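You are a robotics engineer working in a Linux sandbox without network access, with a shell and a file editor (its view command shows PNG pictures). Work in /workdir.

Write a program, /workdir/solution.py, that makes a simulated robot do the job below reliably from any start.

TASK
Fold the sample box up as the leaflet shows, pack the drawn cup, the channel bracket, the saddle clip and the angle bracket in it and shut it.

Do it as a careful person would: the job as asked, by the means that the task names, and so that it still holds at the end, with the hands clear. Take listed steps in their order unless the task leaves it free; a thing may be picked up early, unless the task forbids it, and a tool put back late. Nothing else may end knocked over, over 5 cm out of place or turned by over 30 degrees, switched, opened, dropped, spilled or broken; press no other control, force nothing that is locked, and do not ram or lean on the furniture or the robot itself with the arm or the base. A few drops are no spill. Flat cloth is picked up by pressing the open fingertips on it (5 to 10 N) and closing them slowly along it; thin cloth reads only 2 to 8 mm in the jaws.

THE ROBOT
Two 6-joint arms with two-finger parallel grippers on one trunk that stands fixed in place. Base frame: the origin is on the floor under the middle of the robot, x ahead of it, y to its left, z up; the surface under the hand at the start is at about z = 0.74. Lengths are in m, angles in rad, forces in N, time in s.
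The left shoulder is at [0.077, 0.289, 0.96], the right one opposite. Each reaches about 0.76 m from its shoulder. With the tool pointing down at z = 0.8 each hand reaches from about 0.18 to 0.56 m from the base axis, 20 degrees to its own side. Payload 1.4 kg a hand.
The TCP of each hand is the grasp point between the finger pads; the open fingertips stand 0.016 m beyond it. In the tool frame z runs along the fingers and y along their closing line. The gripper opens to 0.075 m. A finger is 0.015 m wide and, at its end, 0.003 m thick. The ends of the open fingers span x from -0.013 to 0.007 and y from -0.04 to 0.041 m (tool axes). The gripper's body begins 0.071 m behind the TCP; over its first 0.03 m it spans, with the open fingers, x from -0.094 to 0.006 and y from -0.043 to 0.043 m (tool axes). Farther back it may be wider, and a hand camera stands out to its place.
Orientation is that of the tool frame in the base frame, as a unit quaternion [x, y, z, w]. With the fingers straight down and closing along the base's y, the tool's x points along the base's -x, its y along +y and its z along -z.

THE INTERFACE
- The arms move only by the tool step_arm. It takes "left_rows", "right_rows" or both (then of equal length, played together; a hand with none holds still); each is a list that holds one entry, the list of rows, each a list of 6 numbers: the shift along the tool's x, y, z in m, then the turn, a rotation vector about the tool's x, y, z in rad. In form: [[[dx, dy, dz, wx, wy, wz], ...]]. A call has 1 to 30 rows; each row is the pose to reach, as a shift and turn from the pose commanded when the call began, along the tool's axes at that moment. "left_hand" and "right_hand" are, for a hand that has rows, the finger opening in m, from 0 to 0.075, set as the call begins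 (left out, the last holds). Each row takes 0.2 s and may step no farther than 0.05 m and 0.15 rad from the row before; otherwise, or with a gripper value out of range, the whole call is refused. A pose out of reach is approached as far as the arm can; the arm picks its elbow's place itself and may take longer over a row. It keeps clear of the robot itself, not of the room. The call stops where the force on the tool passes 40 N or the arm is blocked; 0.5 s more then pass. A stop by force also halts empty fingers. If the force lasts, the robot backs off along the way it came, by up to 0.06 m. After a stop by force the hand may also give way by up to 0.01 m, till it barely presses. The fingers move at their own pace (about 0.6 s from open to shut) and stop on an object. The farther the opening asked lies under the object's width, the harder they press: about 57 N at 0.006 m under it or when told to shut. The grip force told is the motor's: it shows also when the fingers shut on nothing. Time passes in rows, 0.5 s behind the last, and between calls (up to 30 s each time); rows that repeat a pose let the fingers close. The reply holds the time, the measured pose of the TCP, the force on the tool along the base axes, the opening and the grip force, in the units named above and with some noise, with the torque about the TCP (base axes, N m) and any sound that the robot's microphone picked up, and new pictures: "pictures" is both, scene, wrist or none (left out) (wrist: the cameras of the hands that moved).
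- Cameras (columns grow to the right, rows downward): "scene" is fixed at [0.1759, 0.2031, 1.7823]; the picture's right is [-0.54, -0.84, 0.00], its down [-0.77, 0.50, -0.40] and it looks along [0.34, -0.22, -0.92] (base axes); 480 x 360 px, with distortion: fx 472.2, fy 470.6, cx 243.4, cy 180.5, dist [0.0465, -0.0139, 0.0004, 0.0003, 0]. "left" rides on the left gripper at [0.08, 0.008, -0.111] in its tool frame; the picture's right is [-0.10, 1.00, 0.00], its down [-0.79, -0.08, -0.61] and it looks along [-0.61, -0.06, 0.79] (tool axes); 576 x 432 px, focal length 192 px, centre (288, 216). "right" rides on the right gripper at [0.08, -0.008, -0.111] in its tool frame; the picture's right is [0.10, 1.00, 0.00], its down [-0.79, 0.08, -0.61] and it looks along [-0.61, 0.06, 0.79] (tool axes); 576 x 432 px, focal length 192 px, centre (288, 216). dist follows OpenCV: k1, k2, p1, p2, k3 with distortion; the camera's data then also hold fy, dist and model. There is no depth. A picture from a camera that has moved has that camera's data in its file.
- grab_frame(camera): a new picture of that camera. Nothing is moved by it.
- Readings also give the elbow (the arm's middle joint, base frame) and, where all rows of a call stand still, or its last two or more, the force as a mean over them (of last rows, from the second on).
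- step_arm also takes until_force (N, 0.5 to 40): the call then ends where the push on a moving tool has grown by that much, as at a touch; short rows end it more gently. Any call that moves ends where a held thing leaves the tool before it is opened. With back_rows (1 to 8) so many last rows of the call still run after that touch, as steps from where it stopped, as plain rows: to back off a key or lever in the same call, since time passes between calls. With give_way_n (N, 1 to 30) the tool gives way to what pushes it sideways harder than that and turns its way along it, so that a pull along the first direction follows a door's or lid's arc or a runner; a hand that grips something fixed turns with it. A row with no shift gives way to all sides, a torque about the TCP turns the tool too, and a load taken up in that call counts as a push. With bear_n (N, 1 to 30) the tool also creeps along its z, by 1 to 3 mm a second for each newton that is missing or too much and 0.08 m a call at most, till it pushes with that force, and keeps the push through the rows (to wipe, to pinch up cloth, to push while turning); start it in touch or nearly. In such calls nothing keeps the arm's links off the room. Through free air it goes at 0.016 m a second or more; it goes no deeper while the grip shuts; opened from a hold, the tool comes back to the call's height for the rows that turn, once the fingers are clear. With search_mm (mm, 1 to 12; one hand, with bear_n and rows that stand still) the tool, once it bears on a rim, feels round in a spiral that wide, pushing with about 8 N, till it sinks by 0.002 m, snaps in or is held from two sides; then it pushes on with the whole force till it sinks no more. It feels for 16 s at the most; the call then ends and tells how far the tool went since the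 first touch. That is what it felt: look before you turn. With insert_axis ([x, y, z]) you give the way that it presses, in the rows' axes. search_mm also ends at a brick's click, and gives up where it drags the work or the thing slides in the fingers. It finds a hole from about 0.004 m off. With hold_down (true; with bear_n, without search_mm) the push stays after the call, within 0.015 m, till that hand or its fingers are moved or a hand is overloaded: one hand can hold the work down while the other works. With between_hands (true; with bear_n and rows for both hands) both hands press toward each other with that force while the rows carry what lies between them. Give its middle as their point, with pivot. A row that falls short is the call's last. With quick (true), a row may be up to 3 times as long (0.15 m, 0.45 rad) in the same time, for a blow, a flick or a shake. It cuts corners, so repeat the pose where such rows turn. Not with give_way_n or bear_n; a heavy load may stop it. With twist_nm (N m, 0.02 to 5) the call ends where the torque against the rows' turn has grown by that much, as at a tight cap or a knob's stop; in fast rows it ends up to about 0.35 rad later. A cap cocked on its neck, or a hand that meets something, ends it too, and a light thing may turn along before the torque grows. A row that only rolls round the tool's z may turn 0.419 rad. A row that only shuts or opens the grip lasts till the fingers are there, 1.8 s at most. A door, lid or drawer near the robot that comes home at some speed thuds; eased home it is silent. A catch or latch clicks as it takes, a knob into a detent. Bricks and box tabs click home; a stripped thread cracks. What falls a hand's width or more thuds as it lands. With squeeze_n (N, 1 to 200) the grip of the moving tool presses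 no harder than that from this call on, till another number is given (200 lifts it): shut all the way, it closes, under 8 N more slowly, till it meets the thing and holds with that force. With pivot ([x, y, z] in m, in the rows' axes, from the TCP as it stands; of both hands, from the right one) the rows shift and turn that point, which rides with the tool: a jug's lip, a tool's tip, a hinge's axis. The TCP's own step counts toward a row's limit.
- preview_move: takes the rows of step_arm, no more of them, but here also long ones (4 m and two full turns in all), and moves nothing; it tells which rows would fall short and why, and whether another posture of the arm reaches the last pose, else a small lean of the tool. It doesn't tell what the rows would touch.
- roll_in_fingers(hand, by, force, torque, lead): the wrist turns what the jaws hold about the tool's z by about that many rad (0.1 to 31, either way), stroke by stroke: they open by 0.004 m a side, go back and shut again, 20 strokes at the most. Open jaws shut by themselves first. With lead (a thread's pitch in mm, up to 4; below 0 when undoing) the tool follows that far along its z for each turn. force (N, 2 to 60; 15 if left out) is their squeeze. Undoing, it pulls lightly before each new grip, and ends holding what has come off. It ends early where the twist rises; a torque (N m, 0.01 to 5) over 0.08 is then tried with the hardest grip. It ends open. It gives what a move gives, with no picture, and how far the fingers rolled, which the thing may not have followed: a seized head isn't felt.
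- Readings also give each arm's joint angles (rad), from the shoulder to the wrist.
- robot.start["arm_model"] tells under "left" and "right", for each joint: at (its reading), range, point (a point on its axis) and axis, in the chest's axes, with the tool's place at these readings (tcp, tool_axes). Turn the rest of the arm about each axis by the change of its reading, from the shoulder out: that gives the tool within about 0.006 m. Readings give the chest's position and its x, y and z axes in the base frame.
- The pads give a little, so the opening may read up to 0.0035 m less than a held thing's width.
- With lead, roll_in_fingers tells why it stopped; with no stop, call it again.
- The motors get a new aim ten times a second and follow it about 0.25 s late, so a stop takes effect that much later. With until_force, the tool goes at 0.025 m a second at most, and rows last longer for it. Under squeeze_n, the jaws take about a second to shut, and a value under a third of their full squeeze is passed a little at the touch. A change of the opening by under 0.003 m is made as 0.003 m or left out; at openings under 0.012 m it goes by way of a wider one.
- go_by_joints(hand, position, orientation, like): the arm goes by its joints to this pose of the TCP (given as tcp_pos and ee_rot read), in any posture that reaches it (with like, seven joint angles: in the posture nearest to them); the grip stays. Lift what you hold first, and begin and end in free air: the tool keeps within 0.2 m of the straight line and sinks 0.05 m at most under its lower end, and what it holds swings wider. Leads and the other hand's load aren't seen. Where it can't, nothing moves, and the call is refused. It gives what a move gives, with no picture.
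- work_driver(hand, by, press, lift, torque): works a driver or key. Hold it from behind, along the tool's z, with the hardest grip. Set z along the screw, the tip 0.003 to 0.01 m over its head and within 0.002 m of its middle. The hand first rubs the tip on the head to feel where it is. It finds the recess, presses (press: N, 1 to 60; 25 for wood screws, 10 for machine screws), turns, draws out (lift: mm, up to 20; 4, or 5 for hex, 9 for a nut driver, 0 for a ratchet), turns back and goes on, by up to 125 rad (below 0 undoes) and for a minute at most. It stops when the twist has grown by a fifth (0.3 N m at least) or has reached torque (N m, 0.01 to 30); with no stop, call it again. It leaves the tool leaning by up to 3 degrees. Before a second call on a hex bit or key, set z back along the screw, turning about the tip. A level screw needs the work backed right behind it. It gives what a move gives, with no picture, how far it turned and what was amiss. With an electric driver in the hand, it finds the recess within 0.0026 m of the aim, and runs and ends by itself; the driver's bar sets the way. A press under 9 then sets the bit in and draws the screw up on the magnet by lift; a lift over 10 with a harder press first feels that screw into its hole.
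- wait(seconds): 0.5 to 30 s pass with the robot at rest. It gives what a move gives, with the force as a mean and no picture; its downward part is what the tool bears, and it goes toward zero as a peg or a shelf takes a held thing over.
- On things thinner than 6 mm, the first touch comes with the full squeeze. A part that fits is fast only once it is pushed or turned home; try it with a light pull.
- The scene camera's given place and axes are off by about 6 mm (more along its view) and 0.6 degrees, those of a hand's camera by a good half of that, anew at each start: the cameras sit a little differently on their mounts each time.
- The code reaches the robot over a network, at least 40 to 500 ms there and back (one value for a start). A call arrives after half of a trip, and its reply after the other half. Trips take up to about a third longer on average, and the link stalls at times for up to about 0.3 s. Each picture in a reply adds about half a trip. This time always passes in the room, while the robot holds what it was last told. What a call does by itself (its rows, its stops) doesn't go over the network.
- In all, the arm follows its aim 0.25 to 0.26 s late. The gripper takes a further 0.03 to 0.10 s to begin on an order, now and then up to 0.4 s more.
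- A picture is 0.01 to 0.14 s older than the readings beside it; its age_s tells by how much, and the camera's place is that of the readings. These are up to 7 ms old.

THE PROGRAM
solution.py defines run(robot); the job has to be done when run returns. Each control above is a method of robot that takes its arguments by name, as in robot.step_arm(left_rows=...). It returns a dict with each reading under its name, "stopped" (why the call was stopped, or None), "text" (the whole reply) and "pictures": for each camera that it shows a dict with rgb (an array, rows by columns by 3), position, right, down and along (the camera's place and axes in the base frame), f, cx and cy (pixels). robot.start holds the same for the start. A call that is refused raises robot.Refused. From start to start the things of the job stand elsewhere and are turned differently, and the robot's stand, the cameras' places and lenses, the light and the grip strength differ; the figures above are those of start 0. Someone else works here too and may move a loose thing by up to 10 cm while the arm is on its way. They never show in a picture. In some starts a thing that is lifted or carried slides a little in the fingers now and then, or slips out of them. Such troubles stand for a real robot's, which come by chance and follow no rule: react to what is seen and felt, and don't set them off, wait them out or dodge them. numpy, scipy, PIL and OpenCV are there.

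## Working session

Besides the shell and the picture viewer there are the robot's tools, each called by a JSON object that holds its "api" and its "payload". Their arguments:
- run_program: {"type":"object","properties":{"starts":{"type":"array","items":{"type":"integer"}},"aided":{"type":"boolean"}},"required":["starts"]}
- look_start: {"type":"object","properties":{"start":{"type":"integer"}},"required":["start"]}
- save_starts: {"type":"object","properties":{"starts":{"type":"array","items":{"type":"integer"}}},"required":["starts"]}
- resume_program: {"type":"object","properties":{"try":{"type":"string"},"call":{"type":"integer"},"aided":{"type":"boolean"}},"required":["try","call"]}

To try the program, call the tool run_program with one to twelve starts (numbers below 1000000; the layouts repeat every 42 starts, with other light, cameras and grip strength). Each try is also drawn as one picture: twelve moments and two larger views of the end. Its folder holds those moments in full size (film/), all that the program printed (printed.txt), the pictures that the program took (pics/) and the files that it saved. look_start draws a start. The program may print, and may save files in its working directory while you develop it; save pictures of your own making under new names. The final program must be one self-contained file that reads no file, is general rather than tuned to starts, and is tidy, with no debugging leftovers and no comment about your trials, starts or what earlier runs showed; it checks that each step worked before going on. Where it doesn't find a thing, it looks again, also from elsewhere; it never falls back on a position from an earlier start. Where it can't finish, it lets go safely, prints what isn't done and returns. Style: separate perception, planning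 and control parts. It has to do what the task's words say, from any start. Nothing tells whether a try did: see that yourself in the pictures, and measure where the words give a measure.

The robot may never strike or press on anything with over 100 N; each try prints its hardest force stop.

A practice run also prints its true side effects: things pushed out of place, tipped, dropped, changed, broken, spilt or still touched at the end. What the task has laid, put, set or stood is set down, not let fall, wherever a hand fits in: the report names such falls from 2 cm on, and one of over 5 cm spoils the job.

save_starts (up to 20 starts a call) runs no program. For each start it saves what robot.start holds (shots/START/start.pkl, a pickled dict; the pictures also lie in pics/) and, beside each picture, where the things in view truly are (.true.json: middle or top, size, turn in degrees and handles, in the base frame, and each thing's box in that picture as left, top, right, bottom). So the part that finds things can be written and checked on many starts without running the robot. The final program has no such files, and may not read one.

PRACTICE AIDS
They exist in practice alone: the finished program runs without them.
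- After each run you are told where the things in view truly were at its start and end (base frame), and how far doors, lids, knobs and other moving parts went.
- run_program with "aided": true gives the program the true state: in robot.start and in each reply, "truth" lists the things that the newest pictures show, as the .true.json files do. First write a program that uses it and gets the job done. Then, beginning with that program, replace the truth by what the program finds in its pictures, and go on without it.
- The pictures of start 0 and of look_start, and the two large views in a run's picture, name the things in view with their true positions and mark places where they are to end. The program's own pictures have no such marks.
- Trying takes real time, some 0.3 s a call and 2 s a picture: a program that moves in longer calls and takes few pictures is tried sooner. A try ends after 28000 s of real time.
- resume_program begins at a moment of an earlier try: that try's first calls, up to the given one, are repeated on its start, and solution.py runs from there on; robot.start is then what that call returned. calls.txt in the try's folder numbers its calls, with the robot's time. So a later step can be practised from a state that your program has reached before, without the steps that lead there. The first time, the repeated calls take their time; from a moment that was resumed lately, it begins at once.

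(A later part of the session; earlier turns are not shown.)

```bash
cd /workdir; cat src/s0_head.py src/s1_arm.py src/s2_box.py src/s7_control.py
```

```text
"""Folds the sample box, packs the four sheet-metal parts in it and shuts it.

Models      the arm, the hand, the box and the parts as plain geometry
Perception  finds table, box and parts in the pictures, and calibrates the arms on the flat blank
Control     moves the soft arms to poses and pushes with set forces
Planning    chooses places, grips and paths
Job         the steps, each of which looks, acts and checks

Lengths are in m and angles in rad, except that places on the box are in mm and its folds in degrees.
"""
import itertools
from functools import cached_property

import cv2
import numpy as np
from scipy.spatial.transform import Rotation

TABLE = 0.74
UP = np.array([0.0, 0.0, 1.0])
rad = np.radians


class Trouble(Exception):
    """A step did not come out as it should."""


def unit(v):
    return np.asarray(v, float) / np.linalg.norm(v)


def rotation(vector):
    return cv2.Rodrigues(np.asarray(vector, float))[0]


def turn_between(R0, R1):
    """Rotation vector, in the axes of R0, that leads to R1."""
    return Rotation.from_matrix(R0.T @ R1).as_rotvec()


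def rx(a):
    return rotation((a, 0, 0))


def ry(a):
    return rotation((0, a, 0))


def rz(a):
    return rotation((0, 0, a))


def frame(z, x):
    """Tool axes with the fingers along z and the camera's side as near to x as can be."""
    z = unit(z)
    x = unit(np.asarray(x, float) - z * np.dot(x, z))
    return np.column_stack([x, np.cross(z, x), z])


def heading(a):
    return np.array([np.cos(a), np.sin(a), 0.0])


def wrap(a, period=2 * np.pi):
    return (a + period / 2) % period - period / 2


# ======================================================================================== models: arm and hand

SIDE = {'left': 1, 'right': -1}
JOINT_LOW = np.array([-2.583, -1.536, 0.035, -1.536, 0.035, -2.059])
JOINT_HIGH = np.array([3.019, 2.059, 3.054, 1.536, 3.107, 2.059])
UPPER_ARM = 0.264
FOREARM = np.array([0.245, 0.0, 0.06])
WRIST = 0.074
HAND = np.array([0.044, 0.0, 0.1663])
TIP = np.array([0.0, 0.0, 0.016])
DOWN = frame((0, 0, -1), (-1, 0, 0))
FULL_GAP = 0.075


def shoulder(hand):
    return np.array([0.06, 0.3 * SIDE[hand], 0.96])


def ball_row(a, b, count, radius):
    return [(*p, radius) for p in np.linspace(a, b, count)]


PALM_BALLS = np.array(ball_row((-0.044, 0, -0.182), (-0.044, 0, -0.11), 4, 0.032)
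                      + [(x, y, -0.09, 0.018) for x in (-0.08, -0.056, -0.032, -0.008) for y in (-0.03, 0, 0.03)])
CAMERA_BALLS = np.array(ball_row((-0.005, 0, -0.138), (0.065, 0, -0.135), 5, 0.01) + [(0.09, 0, -0.133, 0.024)])
FINGER_BALLS = np.array([(-2, 1.5, -2, 2.5), (3, 1.5, -2, 2.5), (2, 2, -10, 4), (-7, 2, -10, 4), (0, 3, -20, 6), (-13, 3, -20, 6),
                         (-2, 6, -35, 8), (-15, 6, -35, 8), (-26, 4, -35, 7), (-4, 9, -52, 11), (-23, 9, -52, 11), (-42, 7, -52, 9),
                         (-7, 14, -71, 15), (-32, 14, -71, 15), (-57, 12, -71, 13), (-80, 10, -76, 12)]) / 1000


def hand_balls(tips, R, gap):
    """Spheres (x, y, z, radius) that cover a gripper whose fingertips are at tips; those of its camera come last."""
    finger = FINGER_BALLS + (0, gap / 2, 0, 0)
    balls = np.vstack([finger, finger * (1, -1, 1, 1), PALM_BALLS, CAMERA_BALLS])
    return np.c_[tips + balls[:, :3] @ R.T, balls[:, 3]]


def balls_apart(a, b):
    return (np.linalg.norm(a[:, None, :3] - b[None, :, :3], axis=2) - a[:, None, 3] - b[None, :, 3]).min()


def trunk_gap(balls):
    """Room between the spheres and the shelf that carries the arms."""
    outside = np.maximum(abs(balls[:, :3] - (0.03, 0, 0.868)) - (0.13, 0.48, 0.025), 0)
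    return (np.linalg.norm(outside, axis=1) - balls[:, 3]).min()


class Posture:
    """An arm at given joint angles: the TCP's pose p, R and each joint's pivot and axis."""

    def __init__(self, hand, q):
        s = SIDE[hand]
        turned = rz(-s * q[0])
        upper = turned @ ry(q[1])
        self.fore = upper @ ry(q[2] - np.pi / 2)
        self.wrist = self.fore @ ry(q[3] - np.pi / 2)
        leant = self.wrist @ rx(s * (q[4] - np.pi / 2))
        first = shoulder(hand) + 0.02 * turned[:, 0]
        elbow = first + UPPER_ARM * upper[:, 2]
        wrist = elbow + self.fore @ FOREARM
        cross = wrist - WRIST * self.wrist[:, 2]
        self.R = leant @ rz(s * q[5]) @ DOWN
        self.p = cross + self.R @ HAND
        self.pivots = np.array([shoulder(hand), first, elbow, wrist, cross, cross])
        self.axes = np.array([-s * UP, *[turned[:, 1]] * 3, s * self.wrist[:, 0], s * leant[:, 2]])

    def jacobian(self, place):
        """How a place that rides on the tool shifts, and the tool turns, with each joint."""
        return np.vstack([np.cross(self.axes, place - self.pivots).T, self.axes.T])

    def weight_torque(self):
        torque = np.zeros(6)
        for mass, place, joints in ((1.225, self.pivots[2], 2), (0.725, self.pivots[3], 3), (0.635, self.pivots[4], 4),
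                                    (0.7, self.p + self.R @ (-0.04, 0, -0.09), 6)):
            torque[:joints] -= 9.81 * mass * self.jacobian(place)[2, :joints]
        return torque

    def balls(self, gap):
        """Spheres that cover the arm from the elbow on."""
        _, _, elbow, wrist, cross, _ = self.pivots
        links = (ball_row(elbow + self.fore @ (0.02, 0, 0.06), wrist, 7, 0.04)
                 + ball_row(wrist - 0.012 * self.axes[3], wrist + 0.012 * self.axes[3], 2, 0.04)
                 + ball_row(wrist + self.wrist @ (0.045, 0, -0.03), cross + 0.062 * self.wrist[:, 0], 3, 0.036))
        return np.vstack([links, hand_balls(self.p + self.R @ TIP, self.R, gap)])


def joints_for(hand, p, R):
    """Joint angles for a pose of the TCP, and the slack (rad) that is left to the nearest limit: below 0 if out of reach."""
    s = SIDE[hand]
    cross = p - R @ HAND - shoulder(hand)
    yaw = np.arctan2(cross[1], cross[0])
    M = rz(-yaw) @ R @ DOWN.T
    lean, pitch, roll = np.arcsin(np.clip(-M[1, 2], -1, 1)), np.arctan2(M[0, 2], M[2, 2]), np.arctan2(M[1, 0], M[1, 1])
    out, up = np.hypot(*cross[:2]) - 0.02 + WRIST * np.sin(pitch), cross[2] + WRIST * np.cos(pitch)
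    span, fore = np.hypot(out, up), np.linalg.norm(FOREARM)
    bend = np.arccos(np.clip((span ** 2 - UPPER_ARM ** 2 - fore ** 2) / (2 * UPPER_ARM * fore), -1, 1))
    q1 = np.arctan2(out, up) - np.arctan2(fore * np.sin(bend), UPPER_ARM + fore * np.cos(bend))
    q2 = bend + np.arctan2(FOREARM[2], FOREARM[0])
    q = np.array([-s * yaw, q1, q2, pitch + np.pi - q1 - q2, s * lean + np.pi / 2, s * roll])
    return q, min((q - JOINT_LOW).min(), (JOINT_HIGH - q).min(), 10 * (UPPER_ARM + fore - span))


# ======================================================================================== models: box
# The box's axes: x leads away from the robot, y from the front wall to the lid, z up. With the lid on the robot's right they are mirrored.

CARD = 0.003
ENDS = {'near': -1, 'far': 1}


def cut_blank():
    """name: (parent, a point of the crease, its axis, outline counter-clockwise) for each panel of the flat blank."""
    def both_halves(*half):
        return [*half, *[(-x, y) for x, y in half[::-1]]]

    panels = {'base': (None, (0, 0), (0, 0), both_halves((86.6, -81.6), (86.6, 81.6))),
              'front': ('base', (0, -81.6), (-1, 0), both_halves((86.6, -132.6), (86.6, -81.6))),
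              'rim': ('front', (0, -132.6), (-1, 0), both_halves((83.4, -139.4), (83.4, -132.6))),
              'inner': ('rim', (0, -139.4), (-1, 0), both_halves((80.3, -186), (83.3, -139.4))),
              'back': ('base', (0, 81.6), (1, 0), both_halves((86.6, 81.6), (86.6, 132.7))),
              'lid': ('back', (0, 132.7), (1, 0), both_halves((82.1, 132.7), (82.1, 285.7))),
              'flap': ('lid', (0, 285.7), (1, 0), both_halves((77, 285.7), (65, 328.5)))}
    for end, s in ENDS.items():
        def half(*points):
            return [(s * x, y) for x, y in points][::s]

        side = end + ' side'
        panels[side] = ('base', (s * 86.6, 0), (0, -s), half((86.6, -78.2), (137.6, -78.2), (137.6, 78.2), (86.6, 78.2)))
        panels[end + ' front ear'] = (side, (0, -78.2), (-1, 0), half((89.6, -136.5), (125.5, -136.5), (135.5, -117), (135.5, -78.2), (89.6, -78.2)))
        panels[end + ' back ear'] = (side, (0, 78.2), (1, 0), half((89.6, 78.2), (135.5, 78.2), (135.5, 116), (125.5, 135.5), (89.6, 135.5)))
        panels[end + ' wing'] = ('lid', (s * 82.1, 0), (0, -s),
                                 half((82.1, 139.5), (90, 140.5), (100, 147), (110, 159), (125, 186), (125, 263), (82.1, 279.5)))
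    return panels


class Panel:
    def __init__(self, name, parent, pivot, axis, outline):
        self.name, self.parent = name, parent
        self.pivot, self.axis = np.array([*pivot, 0]) / 1000, np.array([*axis, 0.0])
        self.outline = np.array(outline, float) / 1000
        sides = np.roll(self.outline, -1, 0) - self.outline
        outward = np.c_[sides[:, 1], -sides[:, 0]] / np.linalg.norm(sides, axis=1)[:, None]
        self.normals = np.vstack([np.c_[outward, np.zeros(len(sides))], UP, -UP])
        self.limits = np.r_[(outward * self.outline).sum(1), CARD / 2, CARD / 2]

    def outside(self, points):
        """How far points, in the flat blank, lie outside the panel."""
        beyond = points @ self.normals.T - self.limits
        return np.hypot(np.maximum(beyond[:, :-2].max(1), 0), np.maximum(beyond[:, -2:].max(1), 0))


PANELS = [Panel(name, *entry) for name, entry in cut_blank().items()]
NUMBER = {panel.name: i for i, panel in enumerate(PANELS)}


def carried_by(name):
    """Which panels turn with this panel's crease."""
    carried = np.zeros(len(PANELS), bool)
    for i, panel in enumerate(PANELS):
        carried[i] = panel.name == name or (panel.parent is not None and carried[NUMBER[panel.parent]])
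    return carried


CARRIED = np.array([carried_by(panel.name) for panel in PANELS])


def sample_edges(step=0.005):
    """Points along all panel edges: place, outward way, panel, and whether the card is cut there rather than creased."""
    rows = []
    for i, panel in enumerate(PANELS):
        joined = [other for other in PANELS if other.parent == panel.name or other.name == panel.parent]
        for a, b, outward in zip(panel.outline, np.roll(panel.outline, -1, 0), panel.normals):
            count = max(1, int(np.linalg.norm(b - a) / step))
            for share in (np.arange(count) + 0.5) / count:
                place = np.r_[a + (b - a) * share, 0]
                on_tab = panel.name == 'inner' and place[1] < -0.185 and 0.031 < abs(place[0]) < 0.064
                creased = any(other.outside((place + 0.001 * outward)[None])[0] == 0 for other in joined)
                rows.append((place + 0.0033 * on_tab * outward, outward, i, not creased))
    return [np.array(column) for column in zip(*rows)]


def sample_faces(step=0.008):
    grid = np.array([(x, y, 0) for x in np.arange(-0.14, 0.14, step) for y in np.arange(-0.19, 0.33, step)])
    within = np.array([panel.outside(grid) == 0 for panel in PANELS])
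    return grid[within.any(0)], within.argmax(0)[within.any(0)]


EDGE_PLACE, EDGE_OUTWARD, EDGE_PANEL, EDGE_CUT = sample_edges()
FACE_PLACE, FACE_PANEL = sample_faces()


class Box:
    """The box as it stands: the middle of its base, its yaw, the side of its lid (1 left, -1 right) and its folds."""

    def __init__(self, middle, yaw, mirror, folds=None):
        self.middle, self.yaw, self.mirror = np.array([middle[0], middle[1], TABLE]), yaw, mirror
        self.folds = dict(folds or {panel.name: 0.0 for panel in PANELS})

    def changed(self, middle=None, yaw=None, folds=None):
        return Box(self.middle if middle is None else middle, self.yaw if yaw is None else yaw, self.mirror, {**self.folds, **(folds or {})})

    @property
    def axes(self):
        return rz(self.yaw) * (1, self.mirror, 1)

    def at(self, x, y, z):
        return self.middle + self.way(x, y, z) / 1000

    def way(self, x, y, z):
        return self.axes @ (x, y, z)

    def tool(self, z, x):
        return frame(self.way(*z), self.way(*x))

    def local(self, place):
        return (place - self.middle) @ self.axes * 1000

    @cached_property
    def frames(self):
        """For each panel the matrix and shift that take it from the flat blank to its place in the room."""
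        turns, shifts = [self.axes], [self.at(0, 0, 1.5)]
        for panel in PANELS[1:]:
            parent = NUMBER[panel.parent]
            turns.append(turns[parent] @ rotation(panel.axis * rad(self.folds[panel.name])))
            shifts.append(shifts[parent] + (turns[parent] - turns[-1]) @ panel.pivot)
        return np.array(turns), np.array(shifts)

    def faces(self):
        turns, shifts = self.frames
        return np.einsum('nij,nj->ni', turns[FACE_PANEL], FACE_PLACE) + shifts[FACE_PANEL]

    def gap_to(self, balls):
        """The room between spheres and the panels round the base."""
        gaps = [(panel.outside((balls[:, :3] - shift) @ turn) - balls[:, 3]).min() for panel, turn, shift in zip(PANELS, *self.frames)]
        return min(gaps[1:])

    def holds(self, part):
        x, y, _ = self.local(part.middle)
        return abs(x) < 80 and abs(y) < 75 and self.folds['front'] > 70

    def first_hit(self, eye, rays):
        """For each ray the distance, in ray lengths, and the number of the first panel that it meets (-1 for none)."""
        depth, which = np.full(len(rays), np.inf), np.full(len(rays), -1)
        for i, (panel, turn, shift) in enumerate(zip(PANELS, *self.frames)):
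            normals = panel.normals @ turn.T
            slope = normals @ rays.T + 1e-12
            crossing = (panel.limits - normals @ (eye - shift))[:, None] / slope
            enter, leave = np.where(slope < 0, crossing, -np.inf).max(0), np.where(slope > 0, crossing, np.inf).min(0)
            hit = (0 < enter) & (enter < leave) & (enter < depth)
            depth[hit], which[hit] = enter[hit], i
        return depth, which


# ======================================================================================== control

JOINT_LAG = np.array([0.004, 0.013, 0.010, 0.009, 0.008, 0.007])
JOINT_STIFFNESS = np.array([80.0, 80, 80, 10, 10, 10])
COMMAND_LOW, COMMAND_HIGH = np.maximum(JOINT_LOW + 0.01, (-9, -9, 0.38, -9, -9, -9)), JOINT_HIGH - 0.01
NO_FORCE = np.zeros(3)


class Stopped(Trouble):
    """The robot ended a move before its last row."""


class Rig:
    """Both arms and the newest readings."""

    def __init__(self, robot, calibration):
        self.robot, self.calibration, self.reading = robot, calibration, robot.start
        self.arms, self.clicks = {hand: Arm(self, hand) for hand in SIDE}, 0

    def call(self, control, **arguments):
        reply = getattr(self.robot, control)(**arguments)
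        self.clicks += str(reply.get('heard')).count('click')
        self.reading = {**self.reading, **reply}
        return self.reading

    def wait(self, seconds):
        self.call('wait', seconds=seconds)

    def move(self, ways, step=0.035, turn=0.11, gaps=None, hold=0, **options):
        """Moves arms together through their waypoints, {arm: [(place, axes) or (place, axes, force), ...]}."""
        paths = {arm: arm.path(way, step, turn) for arm, way in ways.items()}
        length = max(map(len, paths.values())) + hold
        rows = {arm: [arm.command] for arm in paths}
        for i in range(length):
            aims = {arm: arm.aim(*path[min(i, len(path) - 1)]) for arm, path in paths.items()}
            strides = {arm: (p - rows[arm][-1][0], turn_between(rows[arm][-1][1], R)) for arm, (p, R) in aims.items()}
            pieces = 1 + int(max(max(np.linalg.norm(shift) / 0.048, np.linalg.norm(spin) / 0.14) for shift, spin in strides.values()))
            for arm, (shift, spin) in strides.items():
                p, R = rows[arm][-1]
                rows[arm] += [(p + shift * k / pieces, R @ rotation(spin * k / pieces)) for k in range(1, pieces + 1)]
        for arm, gap in (gaps or {}).items():
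            arm.gap, options[arm.hand + '_hand'] = gap, float(gap)
        for first in range(1, len(rows[next(iter(rows))]), 20):
            for arm, poses in rows.items():
                p0, R0 = arm.command
                options[arm.hand + '_rows'] = [[np.r_[(p - p0) @ R0, turn_between(R0, R)].tolist() for p, R in poses[first:first + 20]]]
                arm.command = poses[first:first + 20][-1]
            if self.call('step_arm', **options)['stopped']:
                for arm in self.arms.values():
                    arm.take_reading()
                raise Stopped(self.reading['stopped'])
            options = {name: value for name, value in options.items() if not name.endswith('_hand')}


class Arm:
    """One soft arm. Its goal is the place of a chosen point of the hand, the tool's axes and the force to push with there.

    The commands lead the goal by the joints' friction and by what the joints give under that force.
    """

    def __init__(self, rig, hand):
        self.rig, self.hand, self.point = rig, hand, TIP
        self.wobble, self.gap = np.zeros(6), self.opening
        self.take_reading()

    def take_reading(self):
        reading = self.rig.reading
        self.command = np.array(reading[self.hand + '_tcp_pos']), Rotation.from_quat(reading[self.hand + '_ee_rot']).as_matrix()
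        self.drift, self.trim = np.zeros(6), np.zeros(6)
        self.goal, self.q_goal = (*self.pose(), NO_FORCE), self.joints

    @property
    def other(self):
        return next(arm for arm in self.rig.arms.values() if arm is not self)

    @property
    def joints(self):
        return np.delete(self.rig.reading[self.hand + '_joint angles'], 2)

    @property
    def opening(self):
        return self.rig.reading[self.hand + '_finger_gap']

    def joint_error(self, q):
        return self.rig.calibration.joint_error(self.hand, q, self.drift) + self.wobble

    def posture(self):
        return Posture(self.hand, self.joints + self.joint_error(self.joints))

    def pose(self):
        posture = self.posture()
        return posture.p + posture.R @ self.point, posture.R

    def balls(self):
        return self.posture().balls(self.opening)

    def slack(self, p, R):
        """How far (rad) the joints stay from their limits with the chosen point at p."""
        q, slack = joints_for(self.hand, p - R @ self.point, R)
        q = q - self.joint_error(q)
        return min(slack, (q - COMMAND_LOW).min(), (COMMAND_HIGH - q).min())

    def use_point(self, point):
        p, R, force = self.goal
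        self.goal, self.point = (p + R @ (point - self.point), R, force), np.asarray(point, float)

    def path(self, way, step, turn):
        path = [self.goal]
        for p, R, *push in way:
            (p0, R0, force0), force = path[-1], np.asarray(push[0], float) if push else NO_FORCE
            spin = turn_between(R0, R)
            count = 1 + int(0.999 * max(np.linalg.norm(p - p0) / step, np.linalg.norm(spin) / turn, np.linalg.norm(force - force0) / 3))
            path += [(p0 + (p - p0) * k, R0 @ rotation(spin * k), force0 + (force - force0) * k) for k in np.arange(1, count + 1) / count]
        return path[1:]

    def aim(self, p, R, force):
        """Takes this as the goal and gives the pose to command for it."""
        q = joints_for(self.hand, p - R @ self.point, R)[0]
        give = Posture(self.hand, q).jacobian(p)[:3].T @ force / JOINT_STIFFNESS
        self.drift = np.clip(self.drift + (q - self.joint_error(q) - self.q_goal) / 0.003, -1, 1)
        q = np.clip(q - self.joint_error(q), COMMAND_LOW, COMMAND_HIGH)
        self.goal, self.q_goal = (p, R, force), q
        command = Posture(self.hand, np.clip(q + JOINT_LAG * self.drift + self.trim + give, COMMAND_LOW, COMMAND_HIGH))
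        return command.p, command.R

    def move(self, *way, gap=None, **options):
        self.rig.move({self: way or [self.goal]}, gaps=None if gap is None else {self: gap}, **options)

    def rise(self, height, **options):
        """Stops pushing, then goes straight up."""
        p, R, _ = self.goal
        self.move((p, R), (p + UP * height, R), **options)

    def settle(self):
        """In free air: works off what friction has left of the way to the goal."""
        for _ in range(3):
            if np.linalg.norm(self.pose()[0] - self.goal[0]) < 0.0012:
                break
            miss = self.q_goal - self.joints
            clear = abs(miss) > 0.0012
            self.trim = self.trim + np.where(clear & (miss * self.drift > 0) & (abs(self.drift) > 0.9), miss, 0)
            self.drift = np.where(clear, np.sign(miss), self.drift)
            self.move()
        self.trim = self.trim * 0.5

    def lack(self, *ways):
        """The further force along each of these ways that would bring the chosen point to its goal."""
        place, ways = self.pose()[0], np.array(ways)
        jacobian = ways @ self.posture().jacobian(place)[:3]
        return np.linalg.solve(jacobian / JOINT_STIFFNESS @ jacobian.T, ways @ (self.goal[0] - place))

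    def anchor(self):
        """In free air: commands a pose outright, so that the rows that follow start from a known one."""
        p, R = self.command
        try:
            self.rig.call('go_by_joints', hand=self.hand, position=p.tolist(), orientation=Rotation.from_matrix(R).as_quat().tolist())
        except self.rig.robot.Refused:
            pass
```

```bash
cd /workdir; cat src/s8_plan.py; cat dev/layer.py; cat dev/x1.py
```

```text
# ======================================================================================== planning: paths

class Room:
    """All that is known to stand on the table."""

    def __init__(self):
        self.table, self.box, self.parts = None, None, {}

    def move_box(self, box):
        """Takes the box's new state; what it holds goes with it."""
        for name, part in self.parts.items():
            if self.box.holds(part):
                self.parts[name] = Part(name, box.at(*self.box.local(part.middle)), part.yaw + box.yaw - self.box.yaw, part.match)
        self.box = box

    def on_floor(self, place):
        """The place on the table, or on the card where that lies flat."""
        depth = self.box.first_hit(np.r_[place[:2], TABLE + 0.008], -UP[None])[0][0]
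        return np.r_[place[:2], TABLE + CARD * (depth < 1)]

    def gap_to(self, balls, without=None):
        """The room round spheres. The fingertips' small ones may touch the table."""
        bottom = balls[:, 2] - balls[:, 3] - TABLE
        if self.table is None:
            return bottom.min() - PART_HEIGHT
        low = balls[bottom < max(0.26, bottom.min() + 0.01)]
        others = np.vstack([self.table.tall] + [part.balls() for name, part in self.parts.items() if name != without])
        return min(bottom[balls[:, 3] > 0.0085].min(), self.box.gap_to(low), balls_apart(low, others))


def rest_pose(hand):
    return np.array([0.3, 0.42 * SIDE[hand], TABLE + 0.17]), frame((0.25, 0, -1), (-1, 0, 0))


def survey_poses(hand, box):
    """Poses from which a hand's camera sees the blank, spread so that they tell the joints' errors apart."""
    middle, mirrored = np.clip(box.at(0, 70, 0), (0.33, -0.04, TABLE), (0.42, 0.04, TABLE)), np.array([1, SIDE[hand], 1])
    for shift, z, x in (((0.0, 0.12, 0.14), (0, 0, -1), (-1, 0, 0)),
                        ((0.0, 0.24, 0.13), (0, 0, -1), (-0.2, 1, 0)),
                        ((-0.02, 0.16, 0.08), (0.1, -0.7, -1), (0, 1, 0)),
                        ((0.04, 0.1, 0.09), (0, -1.1, -1), (-1, 0, 0)),
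                        ((-0.04, 0.11, 0.07), (-0.25, 0, -1), (-1, 0, 0)),
                        ((-0.04, -0.02, 0.1), (0.1, 0, -1), (-1, -1.2, 0)),
                        ((-0.03, 0.13, 0.1), (0.2, 0.45, -1), (-1, 0, 0)),
                        ((-0.06, 0.06, 0.13), (0.45, -0.2, -1), (-1, 0, 0)),
                        ((0.03, 0.2, 0.22), (0.35, -0.1, -1), (-1, 0.6, 0))):
        yield middle + shift * mirrored, frame(z * mirrored, x * mirrored)


def viewpoints(hand, place):
    """Poses from which a hand's camera sees a place on the table, each from another side."""
    out = (place - shoulder(hand)) * (1, 1, 0)
    spot = place - unit(out) * max(0.03, np.linalg.norm(out) - 0.46)
    for turn in (0, 0.9, -0.9):
        yield np.r_[spot[:2], TABLE + 0.09], frame(0.3 * unit(out) - UP, -rz(turn) @ out)


def clearance(arm, p, R, room, gap, load=None, without=None):
    """The room that is left round an arm in a pose, beyond what the other arm and the trunk need. load: spheres in the tool's axes."""
    posture = Posture(arm.hand, np.clip(joints_for(arm.hand, p - R @ arm.point, R)[0], COMMAND_LOW, COMMAND_HIGH))
    balls = posture.balls(gap)
    if load is not None:
        balls = np.vstack([balls, np.c_[posture.p + load[:, :3] @ posture.R.T, load[:, 3]]])
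    return min(room.gap_to(balls, without), balls_apart(balls, arm.other.balls()) - 0.015, trunk_gap(balls) - 0.005)


def route(arm, p, R, room, gap, load=None):
    """Waypoints that go over to p while the joints turn evenly, no higher than what is in the way demands."""
    p0, R0, _ = arm.goal
    q0, q1 = (joints_for(arm.hand, place - axes @ arm.point, axes)[0] for place, axes in ((p0, R0), (p, R)))
    shares = np.linspace(0, 1, 2 + int(max(np.linalg.norm(p - p0) / 0.03, abs(q1 - q0).max() / 0.09)))
    turning = [R0] + [Posture(arm.hand, q0 + (q1 - q0) * share).R for share in shares[1:-1]] + [R]
    places, heights = p0 + (p - p0) * shares[:, None], []
    for place, axes in zip(places, turning):
        merits = {}
        for height in np.arange(max(place[2], TABLE + 0.026), max(place[2] + 0.01, TABLE + 0.27), 0.016):
            merits[height] = clearance(arm, np.r_[place[:2], height], axes, room, gap, load) - 0.02 * (height - place[2])
            if merits[height] > 0.012 - 0.02 * (height - place[2]):
                break
        heights.append(max(merits, key=merits.get))
    raised = np.where(np.array(heights) > places[:, 2], heights, 0)
    raised = np.maximum(raised, np.maximum(np.r_[raised[1:], 0], np.r_[0, raised[:-1]]))
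    raised = np.minimum(np.maximum.accumulate(raised), np.maximum.accumulate(raised[::-1])[::-1])
    places[:, 2] = np.maximum(places[:, 2], raised)
    return [*zip(places, turning), (p, R)]


# ======================================================================================== planning: places for the box

# For each stage: the best x and y of the base's middle, the least x, the table needed before that middle, and how y gives way with x.
STATIONS = {'far side': (0.385, -0.05, 0.32, 0.079, -1.0), 'walls': (0.385, -0.05, 0.355, 0.079, -1.0), 'back ears': (0.385, -0.05, 0.355, 0.05, 2.5),
            'lid': (0.39, -0.15, 0.345, 0.079, 0.3), 'shut': (0.385, -0.02, 0.35, 0.055, 0.0)}


def station(box, table, work):
    """Where the box should stand for a stage of the work: in both arms' reach, off the leaflet, with table under what they press on."""
    x, y, least, support, slant = STATIONS[work]
    goal = box.changed((x, y * box.mirror), 0.0)
    while goal.gap_to(table.tall) < 0.03 and goal.middle[0] > least:
        goal = goal.changed(goal.middle - (0.005, 0, 0))
    return goal.changed(goal.middle + max(0, support - table.inset(goal.middle)) * np.array([1, slant * box.mirror, 0]))


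def swept_area(box, goals):
    """Points of the table that the card covers on its way to these places, one after the other."""
    points = []
    for goal in goals:
        points += [goal.changed(box.middle + (goal.middle - box.middle) * k, box.yaw + (goal.yaw - box.yaw) * k).faces()[::3] for k in np.linspace(0, 1, 6)]
        box = goal
    return np.vstack(points)[:, :2]


def plan_drag(arms, room, goal):
    """The arm, and its poses at both ends, that can best push the box to its goal with open fingertips pressed on the flat card."""
    box, best = room.box, (-np.inf, None)
    spots = [(x, y) for x in (0, -35, 35) for y in (0, -25, 25)] + [(0, 205), (-35, 205), (35, 205)] * int(box.folds['near wing'] < 3)
    for arm, spot, turn, tilt in itertools.product(arms, spots, rad(np.arange(-90, 91, 30)), (0, 0.2, 0.45)):
        out = heading(turn)
        poses = [(end.at(*spot, 3), end.tool(tilt * out - UP, -out)) for end in (box, goal)]
        inset = min(room.table.inset(p + side * 0.038 * R[:, 1]) for p, R in poses for side in (-1, 1))
        merit = min(0.3, *(arm.slack(*pose) for pose in poses)) + 10 * min(inset - 0.025, 0) - 0.1 * tilt - 0.03 * abs(turn) - 0.0005 * np.hypot(*spot)
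        if merit > best[0]:
            merit += 20 * min(clearance(arm, poses[0][0] + 0.012 * UP, poses[0][1], room, FULL_GAP) - 0.008, 0)
        if merit > best[0]:
            best = (merit, (arm, *poses))
    return best[1]


# ======================================================================================== planning: grips on the parts

class Grip:
    """A hand's hold on a part, which may fall short of the best point. Closing jaws turn the part by twist; part tells how it stands then."""

    def __init__(self, arm, part, point, angle, width, tilt, short, twist):
        self.arm, self.width = arm, width
        self.part = Part(part.name, part.to_room(point) - rz(part.yaw + twist) @ point, part.yaw + twist)
        out = heading(angle + np.pi / 2)
        self.place = point + out * (0.006 * np.tan(tilt) - short) + UP * (0.0045 + 0.005 * abs(np.sin(tilt)))
        self.axes = frame(out * np.tan(tilt) - UP, -out)
        self.gap = min(FULL_GAP, width + 0.024 + 0.045 * abs(twist))
        self.effort = 0.25 * abs(tilt) + 0.5 * abs(twist) + 20 * short

    def pose(self, part, height=0.0):
        return part.to_room(self.place) + height * UP, rz(part.yaw) @ self.axes

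    def load(self):
        """The part as spheres in the tool's axes."""
        p, R = self.pose(self.part)
        return np.c_[(self.part.balls()[:, :3] - p) @ R + TIP, self.part.balls()[:, 3]]


def grips_on(part, arms, room):
    """The grips that an arm reaches without touching anything else, the easiest first."""
    grips = []
    for arm, (rank, (point, angle, width)) in itertools.product(arms, enumerate(part.shape.grips)):
        round_part = part.shape.period < 1
        reaches = [(tilt, 0) for tilt in rad([0, -14, 12, 24, 33, 40, 45, 49])] + [(rad(49), 0.005 if round_part else 0.015)]
        for flip, (tilt, short), twist in itertools.product((0, np.pi), reaches, rad([0] if round_part else [0, -15, 15, -30, 30])):
            grip = Grip(arm, part, point, angle + flip, width, tilt, short, twist)
            p, R = grip.pose(grip.part)
            slack = min(arm.slack(p, R), arm.slack(p + 0.025 * UP, R))
            grip.effort += (0.06 * rank * (not round_part) - min(slack, 0.25) + 0.02 * np.linalg.norm(turn_between(arm.goal[1], R))
                            + 0.3 * np.linalg.norm(p - shoulder(arm.hand)))
            if slack > 0.02:
                grips.append(grip)
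    for least in (0.009, 0.002):
        for grip in sorted(grips, key=lambda grip: grip.effort)[:120]:
            if clearance(grip.arm, *grip.pose(grip.part), room, grip.gap, without=part.name) > least:
                yield grip


def best_place(grip, room, places):
    """Of some places, [(middle, bonus), ...], the one at which the grip sets the part down best, with the part turned to suit."""
    arm, best = grip.arm, (-np.inf, None)
    for (middle, bonus), turn in itertools.product(places, rad(np.arange(-180, 180, 15))):
        part = Part(grip.part.name, middle, grip.part.yaw + turn)
        p, R = grip.pose(part)
        slack = min(arm.slack(p, R), arm.slack(p + 0.07 * UP, R) + 0.1)
        merit = bonus + min(slack, 0.25) - 0.02 * abs(turn) + 0.3
        if slack > 0.04 and merit > best[0]:
            room_left = clearance(arm, p, R, room, grip.width + 0.012, grip.load(), without=part.name)
            merit += 20 * min(room_left - 0.015, 0)
            if room_left > 0.002 and merit > best[0]:
                best = (merit, part)
    return best[1]


def plan_carry(part, arms, room, places_for):
    """A grip on the part and the part as that grip can set it down, or None. places_for gives the places that an arm may choose from."""
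    for grip in itertools.islice(grips_on(part, arms, room), 12):
        target = best_place(grip, room, places_for(grip.arm))
        if target:
            return grip, target


def parking_places(arm, part, room, area):
    """Bare places within easy reach, beside the area that the box needs; the near and roomy ones first."""
    others = np.array([other.middle for other in room.parts.values() if other.name != part.name] + [2 * UP])
    places = []
    for x, y in itertools.product(np.arange(0.26, 0.52, 0.02), np.arange(0.24, 0.56, 0.02)):
        place = np.array([x, y * SIDE[arm.hand], TABLE])
        spare = (room.table.inset(place) - 0.04, np.linalg.norm(area - place[:2], axis=1).min() - 0.06,
                 np.linalg.norm(others - place, axis=1).min() - 0.065, 0.45 - np.linalg.norm((place - shoulder(arm.hand))[:2]))
        if min(spare) > 0:
            places.append((place, 3 * np.minimum(spare, (0.05, 0.03, 0.035, 0.03)).sum() - 0.4 * np.linalg.norm(place - part.middle)))
    return sorted(places, key=lambda entry: -entry[1])[:10]


def packing_places(arm, part, room):
    """The box's free quarters, kept clear of where the wings and the flap come down; far ones on the arm's own side first."""
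    box = room.box
    others = np.array([other.middle for other in room.parts.values() if other.name != part.name] + [2 * UP])
    places = [(box.at(x, y, 3), 0.002 * x + 0.004 * y * box.mirror * SIDE[arm.hand]) for x in (36, -36) for y in (-24, 35)]
    return [(place, bonus) for place, bonus in places if np.linalg.norm(others - place, axis=1).min() > 0.042]


def well_packed(box, part):
    x, y, _ = box.local(part.to_room(part.shape.corners)).T
    return abs(x).max() < 73 and -62 < y.min() and y.max() < 72




# ---------------------------------------------------------------- development layer
import pickle, base64, traceback, time, zlib
np.set_printoptions(precision=3, suppress=True, linewidth=200)
TRUTH, DUMP, NOTES, LOG, COUNT = {}, {}, [], [], {'scene': 0, 'left': 0, 'right': 0}
RESUME = None; CLOCK = [0]; CALL0 = [0]; STOP_AT = None; JOB = [None]
def note(*a):
    NOTES.append(f"[{len(LOG) + CALL0[0]} t{CLOCK[0]:.0f}] " + ' '.join(f'{x:.3g}' if isinstance(x, float) else str(x) for x in a))
_print = print
def print(*a): note('PRINT', *a); _print(*a)
def absorb(r):
    CLOCK[0] = r.get('clock', CLOCK[0])
    for t in r.get('truth') or []: TRUTH[t['name']] = dict(t, call=len(LOG))
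class Recorder:
    def __init__(s, robot): s._r = robot; s.start = robot.start; s.Refused = robot.Refused; absorb(robot.start)
    def __getattr__(s, name):
        f = getattr(s._r, name)
        def call(**kw):
            try: r = f(**kw)
            except s.Refused as e: note('REFUSED', name, str(e)[:200]); raise
            small = {k: v for k, v in r.items() if k != 'pictures'}
            small['pictures'] = {c: {k: v for k, v in p.items() if k != 'rgb'} for c, p in (r.get('pictures') or {}).items()}
            for c in small['pictures']: COUNT[c] += 1; small['pictures'][c]['index'] = COUNT[c]
            if JOB[0]: small['arms'] = {a.hand: (a.goal, a.point, a.joint_error(a.joints)) for a in JOB[0].arms}
            LOG.append((name, kw, small)); absorb(r)
            for l in r['text'].split('\n'):
                if l != 'taken' and (not l.startswith(('left', 'right', 'chest', 'clock', 'stops so', 'truth')) or 'reach' in l or 'short' in l): note('   >', l[:170])
            return r
        return call
_view = Eyes.view
def view(self, camera):
    v = _view(self, camera); v.index = COUNT[camera]; DUMP.setdefault('views', {})[camera, v.index] = (len(LOG), v.joints, self.tints[camera], {h: (a.balls().astype('f4')) for h, a in self.rig.arms.items()}, v.drift); SEEN.append((camera, v.index)); return v
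Eyes.view = view; SEEN = []
def plain(o):
    if isinstance(o, dict): return {k: plain(v) for k, v in o.items() if k not in ('frames', 'shape', 'rig')}
    if isinstance(o, (list, tuple)): return type(o)(plain(v) for v in o)
    if hasattr(o, '__dict__'): return {'__class__': type(o).__name__, **plain(o.__dict__)}
    return o
def true_name(n, mirror):
    n = {'front': 'front wall', 'rim': 'wall top', 'inner': 'inner wall', 'back': 'back wall', 'flap': 'lid flap'}.get(n, n).replace('wing', 'lid wing')
    return 'sample box ' + n.replace('near', 'left' if mirror > 0 else 'right').replace('far', 'right' if mirror > 0 else 'left')
def true_pose():
    T = TRUTH.get('sample box')
    return (np.array(T['centre']), wrap(rad(T['yaw']), np.pi), T['tilt']) if T else None
def gauge():
    return DUMP.get('gauge')
def from_truth(p):
    c, yaw, g = gauge(); return g + rz(yaw) @ ((np.array(p) - c) * [1, 1, 0])
TOLD = {}
_look = Job.look
def look(self, arm, *searches):
    n0 = len(SEEN); before = self.box; t0 = time.process_time(); QUAL.clear()
    try: _look(self, arm, *searches)
    finally:
        b = self.box; loose = {n for r in searches for ns in r for n in ns}; out = []
        for n, a in b.folds.items():
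            t = TRUTH.get(true_name(n, b.mirror), {}); tv = t.get('now') if t.get('call', -99) >= len(LOG) - 3 else None
            if n in loose or abs(a - TOLD.get(n, 0)) > 4 or (tv is not None and abs(tv - a) > 5):
                out.append(''.join(w[0] for w in n.split()) + (n[1] if ' ' not in n else '') + f'={a:.0f}' + (f'({tv:.0f})' if tv is not None else '')); TOLD[n] = a
        e = ''
        if true_pose() and gauge():
            p, yaw, tilt = true_pose(); d = (b.middle - from_truth(p)) * 1000; e = f"err {d[0]:.0f},{d[1]:.0f},{np.degrees(wrap(b.yaw - yaw - gauge()[1], np.pi)):.0f}" + (f' TILT{tilt}' if tilt else '')
        note('look', ','.join(f'{c[0]}{i}' for c, i in SEEN[n0:]), 'q' + '/'.join(f'{q:.2f}:{a:.0f}' for q, a in QUAL), f'at {b.middle[0] * 1000:.0f},{b.middle[1] * 1000:.0f},{np.degrees(b.yaw):.0f}', e, f'w{abs(arm.wobble).max() * 1000:.0f}', *out)
        DUMP.setdefault('looks', []).append((len(LOG), SEEN[n0:], plain(before), searches, plain(b)))
Job.look = look; QUAL = []
_bq = box_quality
def box_quality(*a): r = _bq(*a); QUAL.append(r); return r
_np = Job.note_parts
def note_parts(self, views, near=None):
    r = _np(self, views, near); note('parts', ','.join(f'{v.camera[0]}{v.index}' for v in views), *[part_note(self.room.parts[n]) for n in r])
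    DUMP.setdefault('partlooks', []).append((len(LOG), [(v.camera, v.index) for v in views], near, plain(self.box))); return r
Job.note_parts = note_parts
def part_note(P):
    t = TRUTH.get(P.name); s = f"{P.name[:3]} {P.match:.2f} {P.middle[0] * 1000:.0f},{P.middle[1] * 1000:.0f}"
    if t and gauge(): s += f" ({np.linalg.norm((P.middle - from_truth(t['centre']))[:2]) * 1000:.0f}mm {np.degrees(wrap(P.yaw - rad(t['yaw']) - gauge()[1], P.shape.period)):.0f}d" + (f" TILT{t['tilt']}" if t.get('tilt') else '') + ')'
    return s
_survey = Job.survey
def survey(self):
    _survey(self); b = self.box
    if true_pose(): p, yaw, _ = true_pose(); DUMP['gauge'] = (p, wrap(b.yaw - yaw, np.pi), b.middle)
    DUMP['cal'] = self.calibration.values.copy(); DUMP['table'] = plain(self.room.table); DUMP['box0'] = plain(b)
    note('survey', 'mirror', b.mirror, f'at {b.middle[0] * 1000:.0f},{b.middle[1] * 1000:.0f},{np.degrees(b.yaw):.0f}', 'edge', self.room.table.limits[0], 'leaflet', self.room.table.tall[:, 0].min(), *[part_note(P) for P in self.room.parts.values()])
Job.survey = survey
def traced(name, obj=None):
    f = getattr(obj, name) if obj else globals()[name]
    def g(*a, **k):
        note(name, *[round(x) if isinstance(x, float) else x for x in a if isinstance(x, (int, float, str))], *[f"{x.arm.hand[0]} {x.part.name[:3]} w{x.width * 1000:.0f} tilt{np.degrees(np.arccos(-x.axes[2, 2])):.0f}" for x in a if isinstance(x, Grip)])
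        r = f(*a, **k)
        if name == 'take': note('   took', r, round(a[0].arm.opening * 1000, 1))
        return r
    setattr(obj, name, g) if obj else globals().__setitem__(name, g)
for n in 'drag stroke push_over turn_ear roll_over press_rim lift_by_wing sweep ease_back straddle tuck_in take set_down'.split(): traced(n)
traced('begin', FrontLift); traced('crease_rim', FrontLift); traced('let_go', Job); traced('locate', Job); traced('search_parts', Job)
def state(job):
    return dict(cal=job.calibration.values.copy(), arms={a.hand: plain(a.__dict__) for a in job.arms}, reading={k: v for k, v in job.rig.reading.items() if k not in ('pictures', 'truth')}, clicks=job.rig.clicks,
                tints=dict(job.eyes.tints), room=plain(job.room), holds=dict(job.holds), gauge=gauge())
def restore(job, st):
    job.calibration.values[:] = st['cal']; job.rig.reading = dict(st['reading']); job.rig.clicks = st['clicks']; job.eyes.tints = st['tints']; job.eyes.samples = {}; job.holds = st['holds']; DUMP['gauge'] = st['gauge']
    for a in job.arms: a.__dict__.update(st['arms'][a.hand])
    r = st['room']; b = r['box']; job.room.box = Box(b['middle'], b['yaw'], b['mirror'], b['folds']); t = Table.__new__(Table); t.__dict__.update({k: v for k, v in r['table'].items() if k != '__class__'}); job.room.table = t
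    job.room.parts = {n: Part(n, p['middle'], p['yaw'], p['match']) for n, p in r['parts'].items()}
    DUMP['cal'] = st['cal']; DUMP['table'] = r['table']
class Enough(BaseException): pass
_attempt = Job.attempt
def attempt(self, title, step):
    k = [t for t, _ in self.steps()].index(title)
    if RESUME and k < RESUME[0]: return True
    DUMP.setdefault('states', {})[k] = (len(LOG) + CALL0[0], state(self))
    if k == STOP_AT: raise Enough
    note(f'=== {k}', title); return _attempt(self, title, step)
Job.attempt = attempt
def run(robot):
    global RESUME
    t0 = time.process_time()
    try:
        rec = Recorder(robot)
        if RESUME:
            RESUME = pickle.loads(zlib.decompress(base64.b64decode(RESUME))); CALL0[0] = RESUME[1]; rec.start = {**RESUME[2]['reading'], 'pictures': {}}
        job = JOB[0] = Job(rec)
        if RESUME: restore(job, RESUME[2])
        job.work()
    except Enough: pass
    except Exception: note(traceback.format_exc()); _print(traceback.format_exc()[-300:])
    finally:
        note('cpu', round(time.process_time() - t0))
        open('notes.txt', 'w').write('\n'.join(NOTES) + '\n'); pickle.dump((LOG, plain(DUMP)), open('log.pkl', 'wb'))
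def tb():
    JOB[0].eyes.view('scene'); p,yaw,_=true_pose(); return np.r_[from_truth(p)[:2]*1000,np.degrees(yaw+gauge()[1])]
def sync(J):
    t=tb(); J.room.box=J.box.changed(t[:2]/1000,rad(t[2])); return t
def exp(J):
    a=J.front_arm; L=J.lid_arm; J.rest(L)
    for N,d,gap,step in ((4,(0,-0.04),0.075,0.015),(12,(0,0.04),0.075,0.015),(6,(-0.04,0),0.0,0.015),(6,(0.04,0),0.075,0.004)):
        t0=sync(J); p=J.box.at(0,0,3); R=J.box.tool((0,0,-1),(-1,0,0)); J.travel(a,p+0.03*UP,R,gap)
        press(a,p,R,-N*UP); h0=a.pose()[0]; d=np.r_[d,0]; F=-N*UP+unit(d)*0.5*N
        a.move((p,R,F),(p+d,R,F),step=step,hold=2); h1=a.pose()[0]; a.move((h1*[1,1,0]+p*UP,R,-N*UP)); a.rise(0.05)
        note('single',N,gap,'hand',(h1-h0)*1000,'box',tb()-t0)
    for N,turn,ys in ((4,12,(-160,240)),(8,-12,(-160,240)),(4,12,(-160,305)),(2.5,-12,(-110,200))):
        t0=sync(J); b=J.box; goal=b.changed(b.middle,b.yaw+rad(turn)); way={}
        for arm,y in zip((a,L),ys):
            R=frame((0,0,-1),(-1,0,0)); J.travel(arm,b.at(0,y,30),R,0.0)
        for arm,y in zip((a,L),ys):
            p,q=b.at(0,y,3),goal.at(0,y,3); press(arm,p,R,-N*UP); F=-N*UP+unit(q-p)*0.55*N; way[arm]=[(p,R,F),(q,R,F)]
        h0=[arm.pose()[0] for arm in way]; J.rig.move(way,step=0.01,hold=2); h1=[arm.pose()[0] for arm in way]
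        J.rig.move({arm:[(h*[1,1,0]+p*UP,R,-N*UP),(h*[1,1,0]+p*UP,R),(h+0.04*UP,R)] for arm,h in zip(way,h1)})
        u,v=h0[1]-h0[0],h1[1]-h1[0]
        note('double',N,ys,'hands turn',np.degrees(np.arctan2(v[1],v[0])-np.arctan2(u[1],u[0])),(np.array(h1)-h0)[:,0]*1000,'box',tb()-t0)
    raise Enough
Job.fold_sides=exp
```

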